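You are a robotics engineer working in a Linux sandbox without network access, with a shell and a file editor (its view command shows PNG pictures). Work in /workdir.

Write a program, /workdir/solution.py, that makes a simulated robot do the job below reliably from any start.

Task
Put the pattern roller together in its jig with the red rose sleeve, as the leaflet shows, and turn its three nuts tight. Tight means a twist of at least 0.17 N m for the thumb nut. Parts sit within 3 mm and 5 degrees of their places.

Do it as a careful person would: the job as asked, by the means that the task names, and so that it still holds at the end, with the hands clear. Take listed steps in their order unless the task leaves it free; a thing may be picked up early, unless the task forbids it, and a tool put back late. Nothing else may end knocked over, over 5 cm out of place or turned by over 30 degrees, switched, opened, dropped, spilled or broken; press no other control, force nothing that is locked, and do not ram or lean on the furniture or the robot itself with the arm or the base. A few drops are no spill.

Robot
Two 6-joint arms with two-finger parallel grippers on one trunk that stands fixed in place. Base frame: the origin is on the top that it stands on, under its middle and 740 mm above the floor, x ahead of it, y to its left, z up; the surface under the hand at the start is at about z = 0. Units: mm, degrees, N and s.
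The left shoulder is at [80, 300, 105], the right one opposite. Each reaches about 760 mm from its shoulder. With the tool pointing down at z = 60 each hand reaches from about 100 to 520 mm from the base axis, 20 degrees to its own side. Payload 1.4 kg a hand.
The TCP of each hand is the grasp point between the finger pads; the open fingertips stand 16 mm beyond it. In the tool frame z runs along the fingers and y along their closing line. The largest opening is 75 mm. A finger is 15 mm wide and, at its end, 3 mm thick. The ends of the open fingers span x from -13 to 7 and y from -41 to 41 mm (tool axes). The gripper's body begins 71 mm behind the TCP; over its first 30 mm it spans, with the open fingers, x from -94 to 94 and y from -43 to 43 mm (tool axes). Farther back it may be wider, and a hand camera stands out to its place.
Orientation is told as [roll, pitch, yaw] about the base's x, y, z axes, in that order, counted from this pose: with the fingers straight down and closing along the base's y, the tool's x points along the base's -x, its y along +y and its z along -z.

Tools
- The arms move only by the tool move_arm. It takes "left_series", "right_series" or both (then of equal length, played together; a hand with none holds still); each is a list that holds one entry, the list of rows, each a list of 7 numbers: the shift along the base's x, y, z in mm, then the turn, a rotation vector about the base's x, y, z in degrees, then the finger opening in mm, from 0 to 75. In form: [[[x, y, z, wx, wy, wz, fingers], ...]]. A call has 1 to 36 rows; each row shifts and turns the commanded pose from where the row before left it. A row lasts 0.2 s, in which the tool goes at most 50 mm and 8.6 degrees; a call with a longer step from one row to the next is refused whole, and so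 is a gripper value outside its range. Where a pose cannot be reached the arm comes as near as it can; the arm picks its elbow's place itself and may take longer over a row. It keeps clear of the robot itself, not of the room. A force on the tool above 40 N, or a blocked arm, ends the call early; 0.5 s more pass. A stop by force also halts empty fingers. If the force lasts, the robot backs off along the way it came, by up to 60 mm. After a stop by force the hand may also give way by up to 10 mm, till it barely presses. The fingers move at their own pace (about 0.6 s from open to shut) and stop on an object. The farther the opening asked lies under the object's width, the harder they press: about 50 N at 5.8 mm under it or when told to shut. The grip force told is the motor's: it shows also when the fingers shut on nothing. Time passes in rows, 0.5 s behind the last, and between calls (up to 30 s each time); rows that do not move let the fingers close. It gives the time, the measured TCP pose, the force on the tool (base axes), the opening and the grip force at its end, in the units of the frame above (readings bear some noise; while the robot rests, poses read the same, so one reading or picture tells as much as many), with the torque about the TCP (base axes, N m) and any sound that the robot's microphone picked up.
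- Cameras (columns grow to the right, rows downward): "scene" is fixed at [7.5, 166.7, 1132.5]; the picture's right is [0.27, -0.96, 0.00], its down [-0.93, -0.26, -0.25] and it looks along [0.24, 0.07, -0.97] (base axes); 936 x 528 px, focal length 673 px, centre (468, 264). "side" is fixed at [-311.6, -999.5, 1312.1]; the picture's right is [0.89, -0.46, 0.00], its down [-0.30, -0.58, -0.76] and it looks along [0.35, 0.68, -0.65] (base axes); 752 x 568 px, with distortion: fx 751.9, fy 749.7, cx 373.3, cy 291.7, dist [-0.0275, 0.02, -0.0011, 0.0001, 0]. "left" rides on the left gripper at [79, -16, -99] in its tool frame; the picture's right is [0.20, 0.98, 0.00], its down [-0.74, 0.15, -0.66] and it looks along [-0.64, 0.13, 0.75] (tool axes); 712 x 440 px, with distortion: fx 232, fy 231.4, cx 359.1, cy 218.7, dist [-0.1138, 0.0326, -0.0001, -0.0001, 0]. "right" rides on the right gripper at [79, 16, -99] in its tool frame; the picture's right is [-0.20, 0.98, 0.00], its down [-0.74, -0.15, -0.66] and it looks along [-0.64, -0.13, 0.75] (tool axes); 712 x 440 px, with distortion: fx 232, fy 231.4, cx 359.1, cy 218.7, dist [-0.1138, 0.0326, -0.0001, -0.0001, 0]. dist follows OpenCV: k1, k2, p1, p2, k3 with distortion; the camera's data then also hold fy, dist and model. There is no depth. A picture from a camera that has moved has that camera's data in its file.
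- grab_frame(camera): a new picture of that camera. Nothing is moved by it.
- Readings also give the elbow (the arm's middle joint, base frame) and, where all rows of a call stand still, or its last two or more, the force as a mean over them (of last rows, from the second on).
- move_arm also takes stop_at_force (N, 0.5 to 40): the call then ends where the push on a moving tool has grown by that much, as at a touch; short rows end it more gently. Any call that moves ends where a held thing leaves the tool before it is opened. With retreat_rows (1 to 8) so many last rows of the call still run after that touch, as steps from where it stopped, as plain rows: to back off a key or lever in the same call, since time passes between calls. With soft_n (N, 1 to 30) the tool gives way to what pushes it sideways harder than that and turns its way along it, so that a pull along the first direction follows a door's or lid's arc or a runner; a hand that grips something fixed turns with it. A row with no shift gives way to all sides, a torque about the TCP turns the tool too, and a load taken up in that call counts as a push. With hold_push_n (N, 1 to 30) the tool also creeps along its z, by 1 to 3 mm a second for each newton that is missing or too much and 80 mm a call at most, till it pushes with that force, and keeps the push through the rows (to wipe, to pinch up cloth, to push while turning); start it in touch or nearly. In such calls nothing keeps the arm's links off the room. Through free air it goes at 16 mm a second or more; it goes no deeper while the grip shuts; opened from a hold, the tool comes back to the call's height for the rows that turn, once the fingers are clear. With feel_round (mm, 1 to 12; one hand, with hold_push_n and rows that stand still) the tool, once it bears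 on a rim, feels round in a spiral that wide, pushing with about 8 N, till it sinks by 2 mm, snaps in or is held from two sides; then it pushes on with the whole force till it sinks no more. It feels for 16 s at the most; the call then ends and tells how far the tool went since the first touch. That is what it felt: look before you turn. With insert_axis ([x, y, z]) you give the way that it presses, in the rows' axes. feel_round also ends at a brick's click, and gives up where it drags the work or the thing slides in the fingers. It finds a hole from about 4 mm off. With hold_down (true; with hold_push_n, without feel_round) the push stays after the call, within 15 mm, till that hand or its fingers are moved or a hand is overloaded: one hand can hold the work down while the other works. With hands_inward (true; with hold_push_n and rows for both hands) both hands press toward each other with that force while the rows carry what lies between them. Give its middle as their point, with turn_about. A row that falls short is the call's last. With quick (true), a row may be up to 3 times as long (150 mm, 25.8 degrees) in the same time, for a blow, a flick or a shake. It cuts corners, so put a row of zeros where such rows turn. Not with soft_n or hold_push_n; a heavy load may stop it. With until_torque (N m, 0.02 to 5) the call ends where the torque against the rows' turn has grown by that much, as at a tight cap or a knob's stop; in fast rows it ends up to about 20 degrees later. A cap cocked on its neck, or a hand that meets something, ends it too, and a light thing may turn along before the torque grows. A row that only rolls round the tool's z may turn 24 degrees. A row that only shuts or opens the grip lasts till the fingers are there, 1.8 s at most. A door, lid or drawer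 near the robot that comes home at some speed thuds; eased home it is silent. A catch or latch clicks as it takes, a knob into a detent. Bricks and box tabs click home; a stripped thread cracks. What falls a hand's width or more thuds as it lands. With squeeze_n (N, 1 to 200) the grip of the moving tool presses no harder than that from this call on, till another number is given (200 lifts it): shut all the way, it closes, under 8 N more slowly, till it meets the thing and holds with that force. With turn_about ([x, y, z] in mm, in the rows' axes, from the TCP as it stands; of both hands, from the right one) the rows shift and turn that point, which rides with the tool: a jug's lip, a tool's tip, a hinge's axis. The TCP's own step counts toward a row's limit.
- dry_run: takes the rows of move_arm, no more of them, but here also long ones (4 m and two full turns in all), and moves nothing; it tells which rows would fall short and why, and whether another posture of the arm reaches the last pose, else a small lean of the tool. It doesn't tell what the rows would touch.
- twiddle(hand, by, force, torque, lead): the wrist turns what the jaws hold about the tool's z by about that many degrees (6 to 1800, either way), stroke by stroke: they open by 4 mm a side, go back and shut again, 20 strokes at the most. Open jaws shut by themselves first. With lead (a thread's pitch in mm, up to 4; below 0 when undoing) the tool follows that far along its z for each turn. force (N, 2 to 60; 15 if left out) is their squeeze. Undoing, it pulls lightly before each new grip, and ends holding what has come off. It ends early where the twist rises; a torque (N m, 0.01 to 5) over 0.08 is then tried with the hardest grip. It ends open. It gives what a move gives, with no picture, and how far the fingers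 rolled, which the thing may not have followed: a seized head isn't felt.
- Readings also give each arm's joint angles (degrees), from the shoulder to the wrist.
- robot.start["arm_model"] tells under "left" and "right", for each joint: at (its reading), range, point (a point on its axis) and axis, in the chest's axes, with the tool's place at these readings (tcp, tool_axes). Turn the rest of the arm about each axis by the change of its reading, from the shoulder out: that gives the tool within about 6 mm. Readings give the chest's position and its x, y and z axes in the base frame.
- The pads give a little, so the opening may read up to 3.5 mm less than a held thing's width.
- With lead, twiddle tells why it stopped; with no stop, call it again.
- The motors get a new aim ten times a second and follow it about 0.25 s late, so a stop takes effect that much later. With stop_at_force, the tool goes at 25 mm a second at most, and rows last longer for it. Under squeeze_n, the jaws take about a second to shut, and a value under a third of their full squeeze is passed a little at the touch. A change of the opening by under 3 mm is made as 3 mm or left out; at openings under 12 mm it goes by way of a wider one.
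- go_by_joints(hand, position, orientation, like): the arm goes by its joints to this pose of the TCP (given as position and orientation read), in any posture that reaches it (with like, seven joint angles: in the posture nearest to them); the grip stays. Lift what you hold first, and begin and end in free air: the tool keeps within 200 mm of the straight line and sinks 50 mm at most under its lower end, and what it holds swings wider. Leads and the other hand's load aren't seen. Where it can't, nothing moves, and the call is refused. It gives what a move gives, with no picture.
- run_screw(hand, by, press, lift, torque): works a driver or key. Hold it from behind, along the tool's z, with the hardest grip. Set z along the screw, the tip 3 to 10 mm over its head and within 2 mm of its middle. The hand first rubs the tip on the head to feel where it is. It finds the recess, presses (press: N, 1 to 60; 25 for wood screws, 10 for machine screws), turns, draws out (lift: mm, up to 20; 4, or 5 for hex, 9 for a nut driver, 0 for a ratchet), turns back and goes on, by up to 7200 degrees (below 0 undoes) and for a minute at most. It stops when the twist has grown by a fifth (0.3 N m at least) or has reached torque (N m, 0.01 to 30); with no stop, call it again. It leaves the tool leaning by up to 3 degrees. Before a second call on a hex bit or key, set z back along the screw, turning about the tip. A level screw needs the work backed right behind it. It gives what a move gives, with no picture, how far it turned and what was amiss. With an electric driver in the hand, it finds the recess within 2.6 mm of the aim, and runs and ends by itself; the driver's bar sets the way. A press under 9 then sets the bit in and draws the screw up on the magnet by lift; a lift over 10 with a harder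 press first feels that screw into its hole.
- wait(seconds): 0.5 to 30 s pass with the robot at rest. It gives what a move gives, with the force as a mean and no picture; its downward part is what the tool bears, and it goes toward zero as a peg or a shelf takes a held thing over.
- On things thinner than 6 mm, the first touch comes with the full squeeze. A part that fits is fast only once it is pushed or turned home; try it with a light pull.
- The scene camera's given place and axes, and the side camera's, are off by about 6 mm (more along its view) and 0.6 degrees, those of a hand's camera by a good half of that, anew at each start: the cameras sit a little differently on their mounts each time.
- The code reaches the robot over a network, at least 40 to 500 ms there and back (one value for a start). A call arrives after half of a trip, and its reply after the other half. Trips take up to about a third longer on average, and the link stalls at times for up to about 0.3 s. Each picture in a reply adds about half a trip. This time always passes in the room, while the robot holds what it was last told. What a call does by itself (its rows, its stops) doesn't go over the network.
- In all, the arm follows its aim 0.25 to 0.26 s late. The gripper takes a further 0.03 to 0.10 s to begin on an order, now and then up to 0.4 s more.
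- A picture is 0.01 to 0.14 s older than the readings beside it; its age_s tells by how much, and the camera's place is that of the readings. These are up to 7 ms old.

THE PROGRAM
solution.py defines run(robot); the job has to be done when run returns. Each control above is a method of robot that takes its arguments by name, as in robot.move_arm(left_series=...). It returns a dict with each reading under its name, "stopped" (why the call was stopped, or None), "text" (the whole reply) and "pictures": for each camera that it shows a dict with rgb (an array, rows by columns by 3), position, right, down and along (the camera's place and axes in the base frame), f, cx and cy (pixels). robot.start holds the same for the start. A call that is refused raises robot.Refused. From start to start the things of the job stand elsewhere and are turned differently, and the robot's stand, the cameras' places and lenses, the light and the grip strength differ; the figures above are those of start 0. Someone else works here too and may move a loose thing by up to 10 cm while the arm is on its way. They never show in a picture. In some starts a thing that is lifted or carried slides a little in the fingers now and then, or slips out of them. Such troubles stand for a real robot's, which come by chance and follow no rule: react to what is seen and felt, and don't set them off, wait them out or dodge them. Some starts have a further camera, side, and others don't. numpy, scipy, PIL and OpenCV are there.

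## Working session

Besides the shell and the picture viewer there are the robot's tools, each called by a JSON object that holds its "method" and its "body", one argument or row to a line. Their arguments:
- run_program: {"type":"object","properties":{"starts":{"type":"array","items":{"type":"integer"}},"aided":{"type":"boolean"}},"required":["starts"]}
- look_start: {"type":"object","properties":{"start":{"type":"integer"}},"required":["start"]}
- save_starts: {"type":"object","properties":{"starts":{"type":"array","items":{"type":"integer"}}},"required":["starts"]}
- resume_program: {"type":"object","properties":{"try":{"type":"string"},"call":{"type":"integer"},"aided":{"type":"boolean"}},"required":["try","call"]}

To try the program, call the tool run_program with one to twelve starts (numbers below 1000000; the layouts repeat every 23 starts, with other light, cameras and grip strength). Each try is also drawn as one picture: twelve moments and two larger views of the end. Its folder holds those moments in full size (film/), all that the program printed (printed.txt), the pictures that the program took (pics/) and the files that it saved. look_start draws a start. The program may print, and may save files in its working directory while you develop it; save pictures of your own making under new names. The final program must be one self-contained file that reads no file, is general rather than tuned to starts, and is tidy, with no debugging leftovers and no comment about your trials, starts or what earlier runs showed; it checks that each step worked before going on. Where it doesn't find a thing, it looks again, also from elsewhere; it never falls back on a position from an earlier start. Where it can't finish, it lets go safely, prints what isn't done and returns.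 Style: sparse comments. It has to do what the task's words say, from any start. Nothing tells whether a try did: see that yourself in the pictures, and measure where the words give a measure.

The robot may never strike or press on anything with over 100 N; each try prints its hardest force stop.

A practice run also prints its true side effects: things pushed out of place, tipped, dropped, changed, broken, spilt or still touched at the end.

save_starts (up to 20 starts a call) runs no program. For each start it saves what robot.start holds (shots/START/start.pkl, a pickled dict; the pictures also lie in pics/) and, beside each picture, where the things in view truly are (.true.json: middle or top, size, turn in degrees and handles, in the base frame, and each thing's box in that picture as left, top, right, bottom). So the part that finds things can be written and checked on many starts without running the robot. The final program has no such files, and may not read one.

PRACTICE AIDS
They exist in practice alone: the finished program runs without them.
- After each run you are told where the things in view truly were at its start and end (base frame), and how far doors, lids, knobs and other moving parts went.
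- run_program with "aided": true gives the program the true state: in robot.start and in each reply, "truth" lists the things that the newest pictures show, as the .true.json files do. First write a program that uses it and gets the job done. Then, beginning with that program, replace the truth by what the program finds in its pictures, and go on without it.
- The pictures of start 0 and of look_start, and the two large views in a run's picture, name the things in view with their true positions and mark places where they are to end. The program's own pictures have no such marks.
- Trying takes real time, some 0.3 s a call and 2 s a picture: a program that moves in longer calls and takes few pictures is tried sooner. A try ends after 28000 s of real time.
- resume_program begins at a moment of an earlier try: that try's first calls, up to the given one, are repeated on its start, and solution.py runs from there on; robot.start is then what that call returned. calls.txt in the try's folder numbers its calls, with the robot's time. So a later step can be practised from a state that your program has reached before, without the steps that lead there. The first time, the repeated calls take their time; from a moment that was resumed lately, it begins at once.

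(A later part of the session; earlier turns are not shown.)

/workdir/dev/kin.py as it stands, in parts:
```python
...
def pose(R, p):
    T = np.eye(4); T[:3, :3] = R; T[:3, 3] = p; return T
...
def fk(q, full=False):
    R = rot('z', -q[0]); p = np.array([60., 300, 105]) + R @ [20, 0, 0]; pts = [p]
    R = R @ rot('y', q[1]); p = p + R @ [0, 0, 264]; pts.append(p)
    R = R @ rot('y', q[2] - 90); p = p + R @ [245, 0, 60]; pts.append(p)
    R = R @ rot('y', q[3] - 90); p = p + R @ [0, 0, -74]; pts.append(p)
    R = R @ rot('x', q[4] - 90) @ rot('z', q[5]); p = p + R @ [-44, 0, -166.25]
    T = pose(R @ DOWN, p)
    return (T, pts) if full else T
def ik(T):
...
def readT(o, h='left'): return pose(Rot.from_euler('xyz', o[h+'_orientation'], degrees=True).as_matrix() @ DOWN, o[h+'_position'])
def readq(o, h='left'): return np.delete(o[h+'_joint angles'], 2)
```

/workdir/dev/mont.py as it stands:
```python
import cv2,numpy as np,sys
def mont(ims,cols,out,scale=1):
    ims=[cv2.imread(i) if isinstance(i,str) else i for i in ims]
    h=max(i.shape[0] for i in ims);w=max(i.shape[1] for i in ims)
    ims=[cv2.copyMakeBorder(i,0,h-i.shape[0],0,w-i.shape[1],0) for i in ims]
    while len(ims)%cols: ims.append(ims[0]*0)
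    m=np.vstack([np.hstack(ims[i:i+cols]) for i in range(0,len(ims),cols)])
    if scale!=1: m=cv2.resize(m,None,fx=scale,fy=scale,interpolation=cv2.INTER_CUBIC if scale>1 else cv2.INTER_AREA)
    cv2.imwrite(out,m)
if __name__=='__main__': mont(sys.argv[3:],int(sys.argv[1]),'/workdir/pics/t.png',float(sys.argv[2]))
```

View /workdir/pics/t.png

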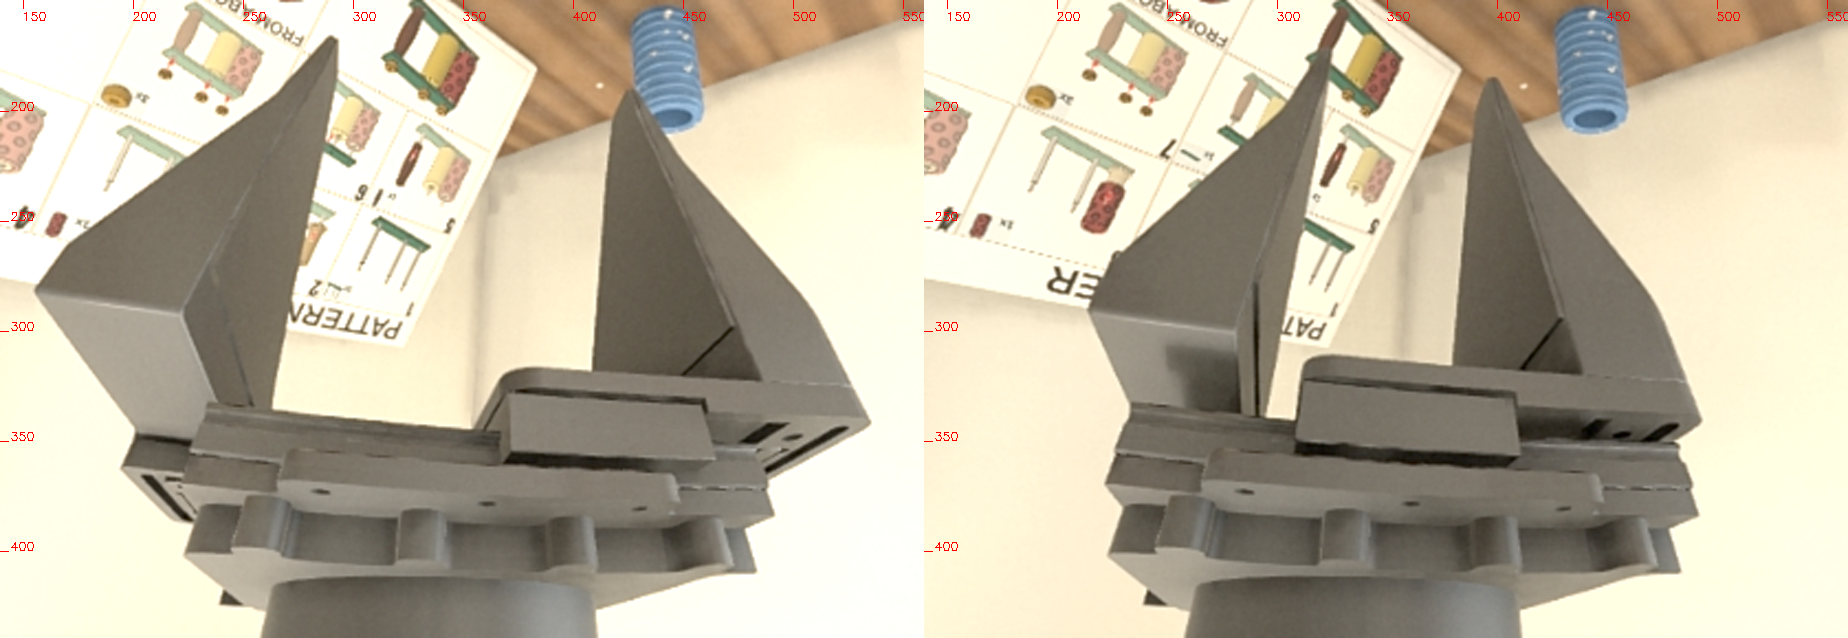

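```bash
cd /workdir; cat > dev/cam.py <<'E'
import cv2
class Lens:
    def __init__(s, p):
        s.f = np.array([p['f'], p.get('fy', p['f'])]); s.c = np.array([p['cx'], p['cy']], float)
        s.d = np.array(p.get('dist', np.zeros(5)), float); s.h, s.w = p['rgb'].shape[:2]
        s.K = np.array([[s.f[0], 0, s.c[0]], [0, s.f[1], s.c[1]], [0, 0, 1]])
    def project(s, P):
        z = np.maximum(P[..., 2], 1e-3); x, y = P[..., 0]/z, P[..., 1]/z; r = x*x + y*y
        k1, k2, p1, p2, k3 = s.d; g = 1 + r*(k1 + r*(k2 + r*k3))
        return np.stack([x*g + 2*p1*x*y + p2*(r + 2*x*x), y*g + p1*(r + 2*y*y) + 2*p2*x*y], -1)*s.f + s.c
    def rays(s, uv):
        n = cv2.undistortPointsIter(np.array(uv, float).reshape(-1, 1, 2), s.K, s.d, None, None, (3, 40, 1e-9))[:, 0]
        return np.c_[n, np.ones(len(n))]
def camT(p):
    u, _, v = np.linalg.svd(np.c_[p['right'], p['down'], p['along']])
    return pose(u @ v, p['position'])
def inv(T): return pose(T[:3, :3].T, -T[:3, :3].T @ T[:3, 3])
def app(T, P): return np.asarray(P, float) @ T[:3, :3].T + T[:3, 3]
E
cat > dev/lib.py <<'E'
import pickle,sys
exec(open('/workdir/dev/kin.py').read()); exec(open('/workdir/dev/cam.py').read())
from mont import mont
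np.set_printoptions(precision=1,suppress=True,linewidth=170)
E
python3 - <<'E'
import sys; sys.path.insert(0,'dev')
from lib import *
L=pickle.load(open('runs/005_start7/log.pkl','rb'))
o=[o for o in L if 'left' in o['pictures']][15]; p=o['pictures']['left']; ln=Lens(p); C=inv(readT(o))@camT(p); print(C[:3,3])
def tri(a,b,dy):
    a=np.array(a)/2.2+[140,150]-.5; b=(np.array(b)-[924,0])/2.2+[140,150]-.5
    r=ln.rays([a,b])@C[:3,:3].T
    A=np.c_[r[0],-r[1]]; t=np.linalg.lstsq(A,np.array([0,-dy,0]),rcond=None)[0]
    return C[:3,3]+r[0]*t[0]
for n,a,b,dy in [('tipL',(333,37),(1329,48),17.5),('tipR',(632,89),(1493,78),-17.5),('outer',(35,291),(1089,308),17.5),('outer2',(68,245),(1112,260),17.5),('inner',(182,316),(1236,330),17.5),('Lback',(135,433),(1131,405),17.5),('Lplate',(121,466),(1115,455),17.5),
  ('Rcorner',(870,421),(1701,419),-17.5),('Rc2',(850,385),(1686,381),-17.5),('Rknee',(805,298),(1652,293),-17.5),('Rin',(762,378),(1580,373),-17.5),('Rpad',(733,325),(1561,317),-17.5),('Rslide',(512,371),(1312,358),-17.5),('Rblk',(714,460),(1519,452),-17.5)]:
    print(n,tri(a,b,dy))
def onplane(a,y):
    a=np.array(a)/2.2+[140,150]-.5; r=(ln.rays([a])@C[:3,:3].T)[0]; return C[:3,3]+r*(y-C[1,3])/r[1]
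print('R inner face far edge',[onplane(a,37.5) for a in [(632,89),(622,95),(612,120),(605,200),(598,280),(593,365)]])
print('R inner face near edge',[onplane(a,37.5) for a in [(640,110),(670,175),(700,245),(733,325)]])
E
```

```text
[  78.4  -18.  -100. ]
tipL [ 13.6 -41.4   9.8]
tipR [12.8 35.9 11.4]
outer [ 12.  -65.6 -64.8]
outer2 [ 12.1 -65.6 -57. ]
inner [ 11.8 -45.6 -65.2]
Lback [-45.4 -68.1 -63.6]
Lplate [-76.1 -80.3 -62.8]
Rcorner [ 11.5  58.4 -72.3]
Rc2 [ 10.6  59.1 -65.9]
Rknee [  8.9  60.8 -47.5]
Rin [ 15.5  37.4 -68. ]
Rpad [ 13.   38.  -57.5]
Rslide [ 10.8   0.2 -67.1]
Rblk [ 11.1  28.3 -78.3]
R inner face far edge [array([10.9, 37.5, 14.7]), array([ 5.9, 37.5, 18.9]), array([-2.6, 37.5, 18. ]), array([-17.7,  37.5,  -0.2]), array([-31.8,  37.5, -17.8]), array([-44.1,  37.5, -37. ])]
R inner face near edge [array([10.8, 37.5,  5.3]), array([ 12.2,  37.5, -20.6]), array([ 13. ,  37.5, -40.6]), array([ 13.6,  37.5, -57.9])]
```

```bash
cd /workdir; python3 - <<'E'
import sys; sys.path.insert(0,'dev')
from lib import *
import glob
f=sorted(glob.glob('runs/005_start13/pics/*_left.png'))
ims=[cv2.imread(f[i])[0:280,110:600] for i in (7,9,10,12)]
mont(ims,2,'pics/t.png',1.9)
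E
```

```text
(no output)
```

View /workdir/pics/t.png

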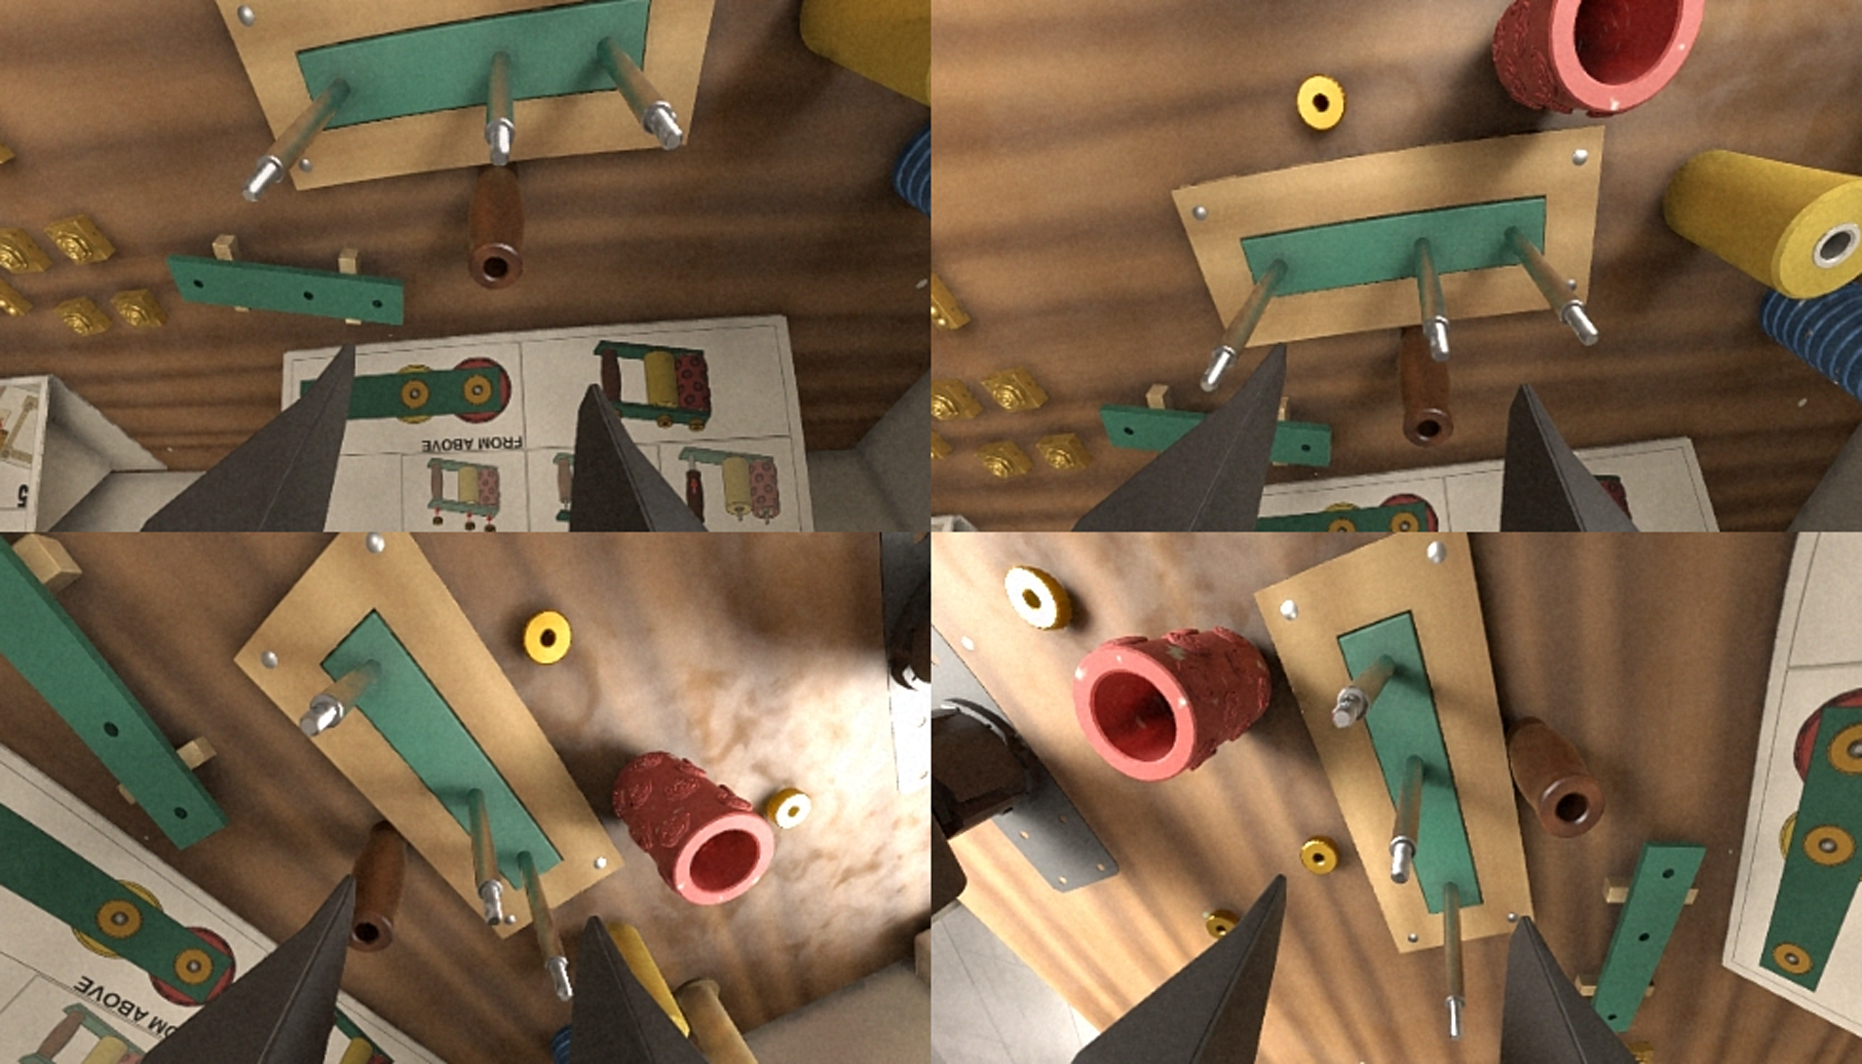

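```bash
cd /workdir; cat > dev/ba0.py <<'E'
import sys; sys.path.insert(0,'dev')
from lib import *
from scipy.optimize import least_squares
L=[o for o in pickle.load(open('runs/005_start13/log.pkl','rb')) if 'left' in o['pictures']]
obs={6:((0,0),dict(gmm=(298,52),gpm=(327,129),gpp=(643,85),bpm=(297,189),bpp=(686,144),smm=(246,15),spm=(305,165),t3=(253,191),t2=(500,156),t1=(672,135),h=(497,267))),
8:((931,0),dict(gmm=(1241,238),gpm=(1264,298),gpp=(1544,253),gmp=(1545,197),bmm=(1172,191),bmp=(1603,126),bpp=(1590,308),bpm=(1243,348),smm=(1200,212),smp=(1580,157),spp=(1573,285),t3=(1209,384),t2=(1441,353),t1=(1590,335),n=(1321,103),h=(1428,428))),
9:((0,532),dict(gmm=(375,609),gpm=(322,664),gpp=(520,888),gmp=(560,861),bpm=(234,660),bpp=(503,938),bmp=(624,866),spm=(269,660),smm=(375,542),smp=(600,862),spp=(511,919),t3=(311,727),t2=(494,918),t1=(565,995),n=(547,637),h=(370,931))),
11:((931,532),dict(gmp=(1338,637),gpp=(1411,611),gpm=(1481,902),gmm=(1431,913),bmp=(1255,594),bmm=(1399,953),smp=(1289,609),spp=(1437,551),smm=(1413,938),spm=(1512,917),t1=(1344,718),t2=(1399,876),t3=(1455,1033),n=(1319,858),h=(1571,808)))}
def pt(k,g):
    if k[0] in 'gbs':
        sx,sy=[1 if c=='p' else -1 for c in k[1:]]
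        a={'g':(18,85,17),'b':g[0:3],'s':g[3:6]}[k[0]]
        return [325+sx*a[0],200+sy*a[1],a[2]]
    if k[0]=='t': return [325,200+g[5+int(k[1])],g[9]]
    return {'n':[249,175,14],'h':[388,208,102]}[k]
def d6(x): return pose(Rot.from_rotvec(np.radians(x[3:])).as_matrix(),x[:3])
def res(x):
    r=[]
    for j,(i,(off,d)) in enumerate(obs.items()):
        p=L[i]['pictures']['left']; C=camT(p)@d6(x[10+6*j:16+6*j])
        uv=Lens(p).project(app(inv(C),[pt(k,x) for k in d]))
        r.append((uv-((np.array(list(d.values()))-off+.5)/1.9+[110,0]-.5)).ravel())
    return np.concatenate(r)
s=least_squares(res,np.r_[45,110,17,35,100,18,68,16,-68,139,np.zeros(24)],loss='soft_l1')
print(s.x[:10],np.std(s.fun))
for j,i in enumerate(obs):
    p=L[i]['pictures']['left']; C=camT(p)@d6(s.x[10+6*j:16+6*j]); Tr=readT(L[i]); T=C@inv(camT(p))@Tr
    print(readq(L[i]),'tcp err',T[:3,3]-Tr[:3,3],'rot err',Rot.from_matrix(T[:3,:3]@Tr[:3,:3].T).as_rotvec(degrees=True),'dq',ik(T)-ik(Tr))
E
python3 dev/ba0.py
```

```text
[ 49.1 113.5  17.6  35.9 103.   16.7  67.   16.  -67.2 139. ] 0.7972065501449573
[17.7 11.  74.2 79.9 89.2 -3.1] tcp err [-2.4  4.6 -2.7] rot err [0.6 3.3 1.5] dq [-0.9  2.4 -2.4  3.4 -0.2  0.7]
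[20.8 12.8 81.2 85.7 90.2  0.1] tcp err [-1.1  3.9  0.6] rot err [1.  2.8 1.3] dq [-0.8  2.2 -2.4  3.1 -0.   0.5]
[13.7  8.5 86.5 85.3 90.  52.9] tcp err [-0.  -0.5 -0.1] rot err [0.8 2.7 1.4] dq [ 0.   2.4 -2.5  2.9  0.1  1.5]
[ 29.4   2.6  92.7  85.   89.9 -91.1] tcp err [ 2.  11.2 -1.8] rot err [1.7 2.4 1.9] dq [-2.   2.2 -1.7  2.5  0.4 -0.1]
```

```bash
cd /workdir; cat > dev/fit.py <<'E'
GREEN, ANY, METAL = 0, 1, 2
def nudge(x): return pose(Rot.from_rotvec(np.radians(x[3:6])).as_matrix(), x[:3])
def unit(v): return v/np.maximum(np.linalg.norm(v, axis=-1, keepdims=True), 1e-9)
def edge(P, along, out, kind, weight=1.):
    P = np.atleast_2d(P); b = lambda v: np.broadcast_to(v, P.shape)
    return np.c_[P, b(along), b(out), np.full(len(P), kind), np.full(len(P), weight)]
def segment(a, b, out, kind, gap=3., weight=1.):
    a, b = np.array(a, float), np.array(b, float); n = max(2, int(np.linalg.norm(b - a)/gap))
    return edge(a + np.linspace(0, 1, n + 2)[1:-1, None]*(b - a), unit(b - a), out, kind, weight)
def ring(c, r, kind, a0=0, a1=360, n=24, sign=1, weight=1.):
    a = np.radians(a0 + (np.arange(n) + .5)/n*(a1 - a0)); o = np.c_[np.cos(a), np.sin(a), 0*a]
    return edge(c + r*o, np.c_[-o[:, 1], o[:, 0], 0*a], sign*o, kind, weight)
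def rectangle(hx, hy, z, kind, gap=3., weight=1.):
    return np.vstack([segment([s*hx, -hy, z], [s*hx, hy, z], [s, 0, 0], kind, gap, weight) for s in (1, -1)] +
                     [segment([-hx, s*hy, z], [hx, s*hy, z], [0, s, 0], kind, gap/2, weight) for s in (1, -1)])
def flanks(c, r, z0, z1, eye, kind, gap=2., weight=1.):
    d = eye[:2] - c[:2]; rho = np.hypot(*d)
    if rho < 2*r: return np.zeros((0, 11))
    out = []
    for s in (1, -1):
        a = np.arctan2(d[1], d[0]) + s*np.arccos(r/rho); o = np.array([np.cos(a), np.sin(a), 0])
        out.append(segment([*(c[:2] + r*o[:2]), z0], [*(c[:2] + r*o[:2]), z1], o, kind, gap, weight))
    return np.vstack(out)
def far_arc(c, r, eye, kind, n=5, weight=1., span=65):
    a = np.degrees(np.arctan2(c[1] - eye[1], c[0] - eye[0]))
    return ring(c, r, kind, a - span, a + span, n, weight=weight)
def sample(img, uv):
    return cv2.remap(img, uv[..., 0].astype('f'), uv[..., 1].astype('f'), cv2.INTER_LINEAR, borderMode=cv2.BORDER_REPLICATE)
def response(inner, outer, kind):
    d = (inner - outer)/((inner + outer).mean(-1, keepdims=True)/2 + 20)
    return np.choose(kind, [d[..., 1] - d[..., 0], np.linalg.norm(d, axis=-1)*.6, d[..., 2]*.8])
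def image_edges(lens, E, T):
    P = app(T, E[:, :3]); uv = lens.project(P)
    t = unit(lens.project(P + .2*E[:, 3:6] @ T[:3, :3].T) - uv); n = np.c_[-t[:, 1], t[:, 0]]
    n *= np.sign(((lens.project(P + .2*E[:, 6:9] @ T[:3, :3].T) - uv)*n).sum(1) + 1e-12)[:, None]
    ok = (P[:, 2] > 10) & (np.hypot(P[:, 0], P[:, 1]) < 2.2*P[:, 2]) & (uv > 3).all(1) & (uv < [lens.w - 4, lens.h - 4]).all(1)
    return uv, n, ok
def trace(img, uv, n, kind, reach):
    s = np.arange(-reach - 1.5, reach + 1.6, .5); t = np.c_[-n[:, 1], n[:, 0]][:, None]
    at = uv[:, None] + n[:, None]*s[:, None]
    prof = (sample(img, at) + sample(img, at + t) + sample(img, at - t))/3
    r = response(prof[:, :-4], prof[:, 4:], kind[:, None]); s = s[2:-2]
    raw = r*((prof[:, :-4] + prof[:, 4:]).mean(-1)/2 + 20)
    peak = (raw[:, 1:-1] >= raw[:, :-2]) & (raw[:, 1:-1] > raw[:, 2:])
    merit = np.sqrt(np.maximum(r[:, 1:-1], 0))*peak*np.exp(-.5*(s[1:-1]/reach)**2)
    k = merit.argmax(1) + 1; i = np.arange(len(k)); a, b, c = raw[i, k - 1], raw[i, k], raw[i, k + 1]
    return s[k] + .5*np.clip(.5*(a - c)/np.minimum(a - 2*b + c, -1e-6), -.5, .5), r[i, k]*(merit.max(1) > 0)
def fit(img, lens, outline, place, prior, reaches=(8, 5, 3, 2, 2), hidden=None, x=None, dbg=None):
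    x = np.zeros(len(prior)) if x is None else np.array(x, float); info0 = np.diag(1/np.array(prior, float)**2)
    for reach in reaches:
        T = place(x); E = outline(inv(T)[:3, 3]); uv, n, ok = image_edges(lens, E, T)
        if hidden is not None: ok &= sample(hidden, uv[None])[0] == 0
        E, uv, n = E[ok], uv[ok], n[ok]
        if len(E) < 6: return x, info0, 0, 0
        off, strength = trace(img, uv, n, E[:, 9].astype(int), reach)
        goal = (uv*n).sum(1) + off; trust = np.clip(strength/.2, 0, 1)**2*E[:, 10]
        miss = lambda x: (lens.project(app(place(x), E[:, :3]))*n).sum(1) - goal
        J = np.stack([(miss(x + d) - miss(x))/.01 for d in np.eye(len(x))*.01], 1)
        for scale in (reach, reach/2, reach/3.5, reach/3.5):
            r = miss(x); w = trust/(1 + (r/scale)**2)**2/(reach/2)**2
            info = J.T @ (J*w[:, None]) + info0
            x = x - np.linalg.solve(info, J.T @ (w*r) + info0 @ x)
    good = (np.abs(miss(x)) < 1) & (strength > .06)
    if dbg is not None: dbg.update(uv=lens.project(app(place(x), E[:, :3])), hit=uv + n*off[:, None], good=good, E=E, r=miss(x), s=strength)
    return x, info, good.sum(), good.mean()
def draw(img, dbg, k=3):
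    im = cv2.resize(np.clip(img[..., ::-1]*1.2, 0, 255).astype('uint8'), None, fx=k, fy=k, interpolation=cv2.INTER_CUBIC)
    for d in dbg if isinstance(dbg, list) else [dbg]:
        if 'uv' not in d: continue
        for p, g in zip(d['uv'], d['good']): cv2.circle(im, tuple(((p + .5)*k*4 - 2).astype(int)), 5, (255, 0, 255) if g else (0, 0, 255), -1, cv2.LINE_AA, 2)
    return im
E
cat >> dev/lib.py <<'E'
exec(open('/workdir/dev/fit.py').read())
E
cat > dev/j1.py <<'E'
import sys; sys.path.insert(0,'dev')
from lib import *
RODS=[67,15,-67]
def jig(eye):
    E=[rectangle(18.3,85.3,17,GREEN), rectangle(48,113,17,ANY,5,.3)]
    for y in RODS:
        E+=[flanks(np.array([0,y]),3,123,138,eye,METAL,1.5), far_arc(np.array([0,y,138.5]),2.8,eye,METAL), flanks(np.array([0,y]),5,40,117,eye,ANY,5,.3)]
    return np.vstack(E)
def finger(w,s):
    return np.array([[x,s*(w/2+y),z] for x,y,z in [(9,0,17),(-8,0,17),(9,4,16),(9,0,-66),(9,29,-56),(9,29,-70),(-80,0,-66),(-80,29,-66)]])
def mask(lens,C,w):
    m=np.zeros((lens.h,lens.w),'uint8')
    for s in (1,-1): cv2.fillConvexPoly(m,cv2.convexHull(lens.project(app(inv(C),finger(w,s))).astype('int32')),1)
    m[325:,180:540]=1
    return cv2.dilate(m,np.ones((11,11),'uint8'))
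def coarse(img,lens,T0,E,hid,span=7):
    img=cv2.GaussianBlur(img,(0,0),1.5); best=(-1,)
    c=np.zeros(3)
    for step,sp in ((1.,span),(.4,1.)):
        g=np.arange(-sp,sp+.01,step)
        for rz in np.arange(-sp*.6,sp*.6+.01,1.5*step):
            for rx in g:
                for ry in g:
                    R=Rot.from_rotvec(np.radians(c+[rx,ry,rz])).as_matrix(); T=pose(R,[0,0,0])@T0
                    uv,n,ok=image_edges(lens,E,T); ok&=sample(hid,uv[None])[0]==0
                    r=response(sample(img,(uv-2.5*n)[None])[0],sample(img,(uv+2.5*n)[None])[0],E[:,9].astype(int))
                    sc=(np.clip(r,-.3,.4)*ok*E[:,10]).sum()
                    if sc>best[0]: best=(sc,c+[rx,ry,rz],T)
        c=best[1]
    return best[2]
if __name__=='__main__':
  out={}
  for run in sys.argv[1:]:
    L=[o for o in pickle.load(open(f'runs/{run}/log.pkl','rb')) if 'left' in o['pictures']][:18]
    J=pose(np.eye(3),[t for t in L[0]['truth'] if t['name']=='roller frame'][0]['centre'][:2]+[0])
    ims=[];dq=None;out[run]=[]
    order=[8]+[i for i in range(len(L)) if i!=8] if len(L)>8 else range(len(L))
    for i in order:
        o=L[i];p=o['pictures']['left'];ln=Lens(p);img=p['rgb'].astype('f');M=inv(readT(o))@camT(p);hid=mask(ln,M,o['left_grip_width'])
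        q=ik(readT(o))
        T0=inv(fk(q+(0 if dq is None else dq))@M)@J
        T0=coarse(img,ln,T0,jig(inv(T0)[:3,3])[::2],hid,7 if dq is None else 2)
        d={}
        x,info,n,fr=fit(img,ln,jig,lambda x:T0@nudge(x),[8,8,8,3,3,3],hidden=hid,dbg=d)
        C=J@inv(T0@nudge(x)); e=ik(C@inv(M))-q
        if dq is None: dq=e
        print(i,q,'dq',e.round(2).tolist(),n,round(fr,2),np.sqrt(np.diag(np.linalg.inv(info))).round(2).tolist())
        out[run].append(dict(i=i,q=q,C=C,M=M,info=info,J=J,cmd=o['cmd'])); ims.append(draw(img,d,2)[:560,250:1150])
    mont(ims[:6],2,f'pics/{run}.png')
  pickle.dump(out,open('dev/j1.pkl','wb'))
E
time python3 dev/j1.py 005_start13 005_start7
```

```text
8 [20.8 12.8 81.2 85.7 90.2  0.2] dq [-0.13, 1.8, -1.92, 2.83, 0.75, 1.56] 309 0.69 [0.19, 0.17, 0.42, 0.1, 0.15, 0.13]
0 [20.7 -1.4 81.4 80.  89.8  0.1] dq [-0.55, 1.46, -0.41, 2.03, 0.2, 0.86] 322 0.69 [0.2, 0.17, 0.43, 0.13, 0.14, 0.14]
1 [  6.   -4.9  84.7  80.9  85.3 -13.5] dq [-0.08, 4.12, -3.5, 3.84, 0.31, 1.63] 323 0.66 [0.25, 0.26, 0.54, 0.15, 0.17, 0.13]
2 [ 8.8 -9.4 89.5 76.  97.4 16.3] dq [-0.35, 0.77, -0.11, 1.83, -0.32, 1.14] 194 0.58 [0.29, 0.23, 0.5, 0.13, 0.13, 0.17]
3 [ 30.3   0.7  80.1  75.4  81.4 -18.5] dq [-1.25, 2.1, -0.55, 2.21, 0.1, 0.26] 217 0.83 [0.44, 0.36, 0.85, 0.18, 0.15, 0.29]
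4 [ 31.   -5.5  88.   82.6 125.5  65.2] dq [-0.19, 2.21, -0.55, 1.93, 0.77, 1.95] 171 0.82 [0.92, 0.91, 1.17, 0.17, 0.19, 0.42]
5 [  3.8  -2.8  84.8  87.5  53.3 -73.4] dq [0.6, 1.86, -1.68, 2.26, 1.15, 1.91] 195 0.69 [0.38, 1.21, 1.37, 0.15, 0.16, 0.21]
6 [17.7 10.9 74.3 79.8 89.1 -3.2] dq [-0.25, 1.81, -1.78, 3.02, 0.6, 1.34] 264 0.64 [0.15, 0.17, 0.45, 0.1, 0.1, 0.11]
7 [24.7 -9.2 94.9 79.8 91.   3.7] dq [-1.27, 3.48, -2.36, 3.18, -0.06, 0.51] 338 0.75 [0.34, 0.18, 0.51, 0.12, 0.31, 0.17]
9 [13.6  8.4 86.5 85.3 90.  52.9] dq [-0.53, 3.2, -3.22, 3.43, -0.39, 0.97] 286 0.63 [0.16, 0.16, 0.5, 0.09, 0.13, 0.13]
10 [ 27.8   8.6  86.3  85.4  90.  -52.6] dq [-0.71, 4.72, -5.05, 5.1, 1.27, 1.34] 266 0.57 [0.15, 0.18, 0.52, 0.11, 0.14, 0.12]
11 [ 29.5   2.6  92.7  85.1  89.9 -91.1] dq [-0.87, 2.31, -1.84, 2.55, 1.37, 0.81] 296 0.64 [0.14, 0.17, 0.46, 0.15, 0.12, 0.12]
12 [11.8  2.3 93.  84.8 90.1 91. ] dq [0.59, 3.35, -2.91, 2.82, 0.49, 2.11] 322 0.72 [0.13, 0.16, 0.4, 0.2, 0.13, 0.1]
13 [20.6 -1.6 81.7 80.2 90.   0.3] dq [-0.86, 4.37, -3.72, 4.11, 0.06, 0.9] 337 0.71 [0.21, 0.17, 0.44, 0.11, 0.16, 0.13]
14 [16.6 10.4 52.2 86.9 88.2 -3.4] dq [0.46, 4.09, -4.18, 6.08, 2.41, 1.39] 0 0 [8.0, 8.0, 8.0, 3.0, 3.0, 3.0]
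15 [20.7 -1.9 81.9 80.1 90.   0. ] dq [-0.03, 1.04, -0.29, 2.09, 0.87, 1.5] 324 0.69 [0.23, 0.17, 0.47, 0.1, 0.16, 0.14]
16 [20.6 -1.9 81.9 80.1 90.   0. ] dq [0.02, 0.87, -0.14, 2.01, 0.81, 1.45] 322 0.68 [0.23, 0.17, 0.46, 0.1, 0.16, 0.15]
17 [20.6 -1.9 81.9 80.  90.   0. ] dq [0.01, 0.97, -0.21, 2.03, 0.77, 1.41] 319 0.67 [0.22, 0.17, 0.46, 0.11, 0.16, 0.15]
8 [-35.1   7.9  86.9  85.2  90.   -0.2] dq [-1.84, -1.82, 2.01, -4.26, -0.28, -3.32] 325 0.74 [0.17, 0.14, 0.49, 0.09, 0.15, 0.12]
0 [-35.1  -6.5  86.4  79.9  90.1   0.2] dq [-2.38, -2.54, 2.38, -4.55, -0.54, -2.99] 241 0.83 [0.38, 0.54, 0.87, 0.17, 0.12, 0.21]
1 [-46.2   3.3  76.7  80.5  86.2 -10.5] dq [-3.14, -2.1, 1.5, -3.68, -1.83, -4.07] 114 0.6 [0.85, 0.41, 1.11, 0.14, 0.18, 0.53]
2 [-43.6  -0.7  81.6  75.8  98.7  19.4] dq [-3.97, -0.62, 1.93, -5.21, -2.31, -4.68] 106 0.87 [1.06, 0.96, 1.8, 0.23, 0.24, 0.58]
3 [-23.4 -16.7  94.9  77.8  82.2 -16.8] dq [-1.29, -2.42, 1.66, -3.79, -0.22, -2.27] 303 0.86 [0.28, 0.33, 0.51, 0.12, 0.13, 0.14]
4 [-23.8  -6.6  88.6  83.8 125.5  66.3] dq [-3.45, -4.54, 3.97, -6.39, -1.06, -6.01] 140 0.8 [0.68, 1.59, 1.78, 0.19, 0.21, 0.27]
5 [-51.4  -4.3  86.4  87.3  53.7 -72.9] dq [-2.61, -1.67, 0.71, -1.43, -1.17, -4.26] 131 0.71 [0.58, 0.54, 0.6, 0.22, 0.2, 0.31]
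6 [-29.5   5.3  80.8  79.3  91.3   5.1] dq [-1.84, -2.23, 2.92, -5.03, -0.17, -2.73] 226 0.83 [0.31, 0.94, 1.53, 0.19, 0.12, 0.22]
7 [-42.4 -12.1  97.2  80.   88.4  -7. ] dq [-3.35, -2.08, 1.47, -3.85, -1.31, -4.18] 342 0.77 [0.26, 0.18, 0.4, 0.12, 0.17, 0.17]
9 [-42.6   4.1  91.4  85.   90.   51.9] dq [-3.39, -2.75, 3.11, -4.71, -0.12, -4.92] 272 0.71 [0.12, 0.46, 0.64, 0.2, 0.07, 0.08]
10 [-27.6   4.   91.4  84.9  90.  -52.3] dq [-0.88, -3.78, 3.78, -5.0, -0.51, -2.0] 286 0.63 [0.17, 0.16, 0.39, 0.09, 0.15, 0.13]
11 [-25.4  -2.4  97.8  84.5  90.  -90.3] dq [-0.44, -4.03, 3.64, -4.13, -0.56, -1.53] 278 0.63 [0.16, 0.16, 0.53, 0.09, 0.11, 0.11]
12 [-45.   -2.7  98.3  84.3  89.9  89.7] dq [-4.46, -3.61, 3.78, -4.39, -0.38, -6.05] 307 0.7 [0.16, 0.16, 0.44, 0.1, 0.1, 0.12]
13 [-34.9  -6.3  85.7  80.7  90.1  -0. ] dq [-2.37, -2.33, 2.5, -4.77, -0.49, -2.89] 249 0.84 [0.35, 0.45, 0.73, 0.17, 0.13, 0.22]
14 [-27.6   4.3  58.8  87.2  93.2   6.1] dq [-2.02, -1.73, 2.2, -4.01, -1.57, -4.91] 27 1.0 [4.39, 3.77, 6.0, 0.92, 0.87, 2.13]
15 [-34.7  -5.8  85.4  80.6  90.1   0.2] dq [-2.31, -2.55, 2.38, -4.51, -0.55, -2.97] 235 0.82 [0.42, 0.65, 1.08, 0.18, 0.13, 0.22]
16 [-34.8  -5.8  85.4  80.6  90.    0.1] dq [-2.22, -2.66, 2.36, -4.45, -0.58, -3.01] 237 0.82 [0.39, 0.58, 0.95, 0.18, 0.13, 0.21]
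17 [-34.8  -5.8  85.4  80.6  90.    0. ] dq [-2.26, -2.68, 2.4, -4.47, -0.6, -3.05] 233 0.8 [0.38, 0.57, 0.91, 0.18, 0.13, 0.21]
real	0m2.947s
user	0m2.913s
sys	0m0.205s
```

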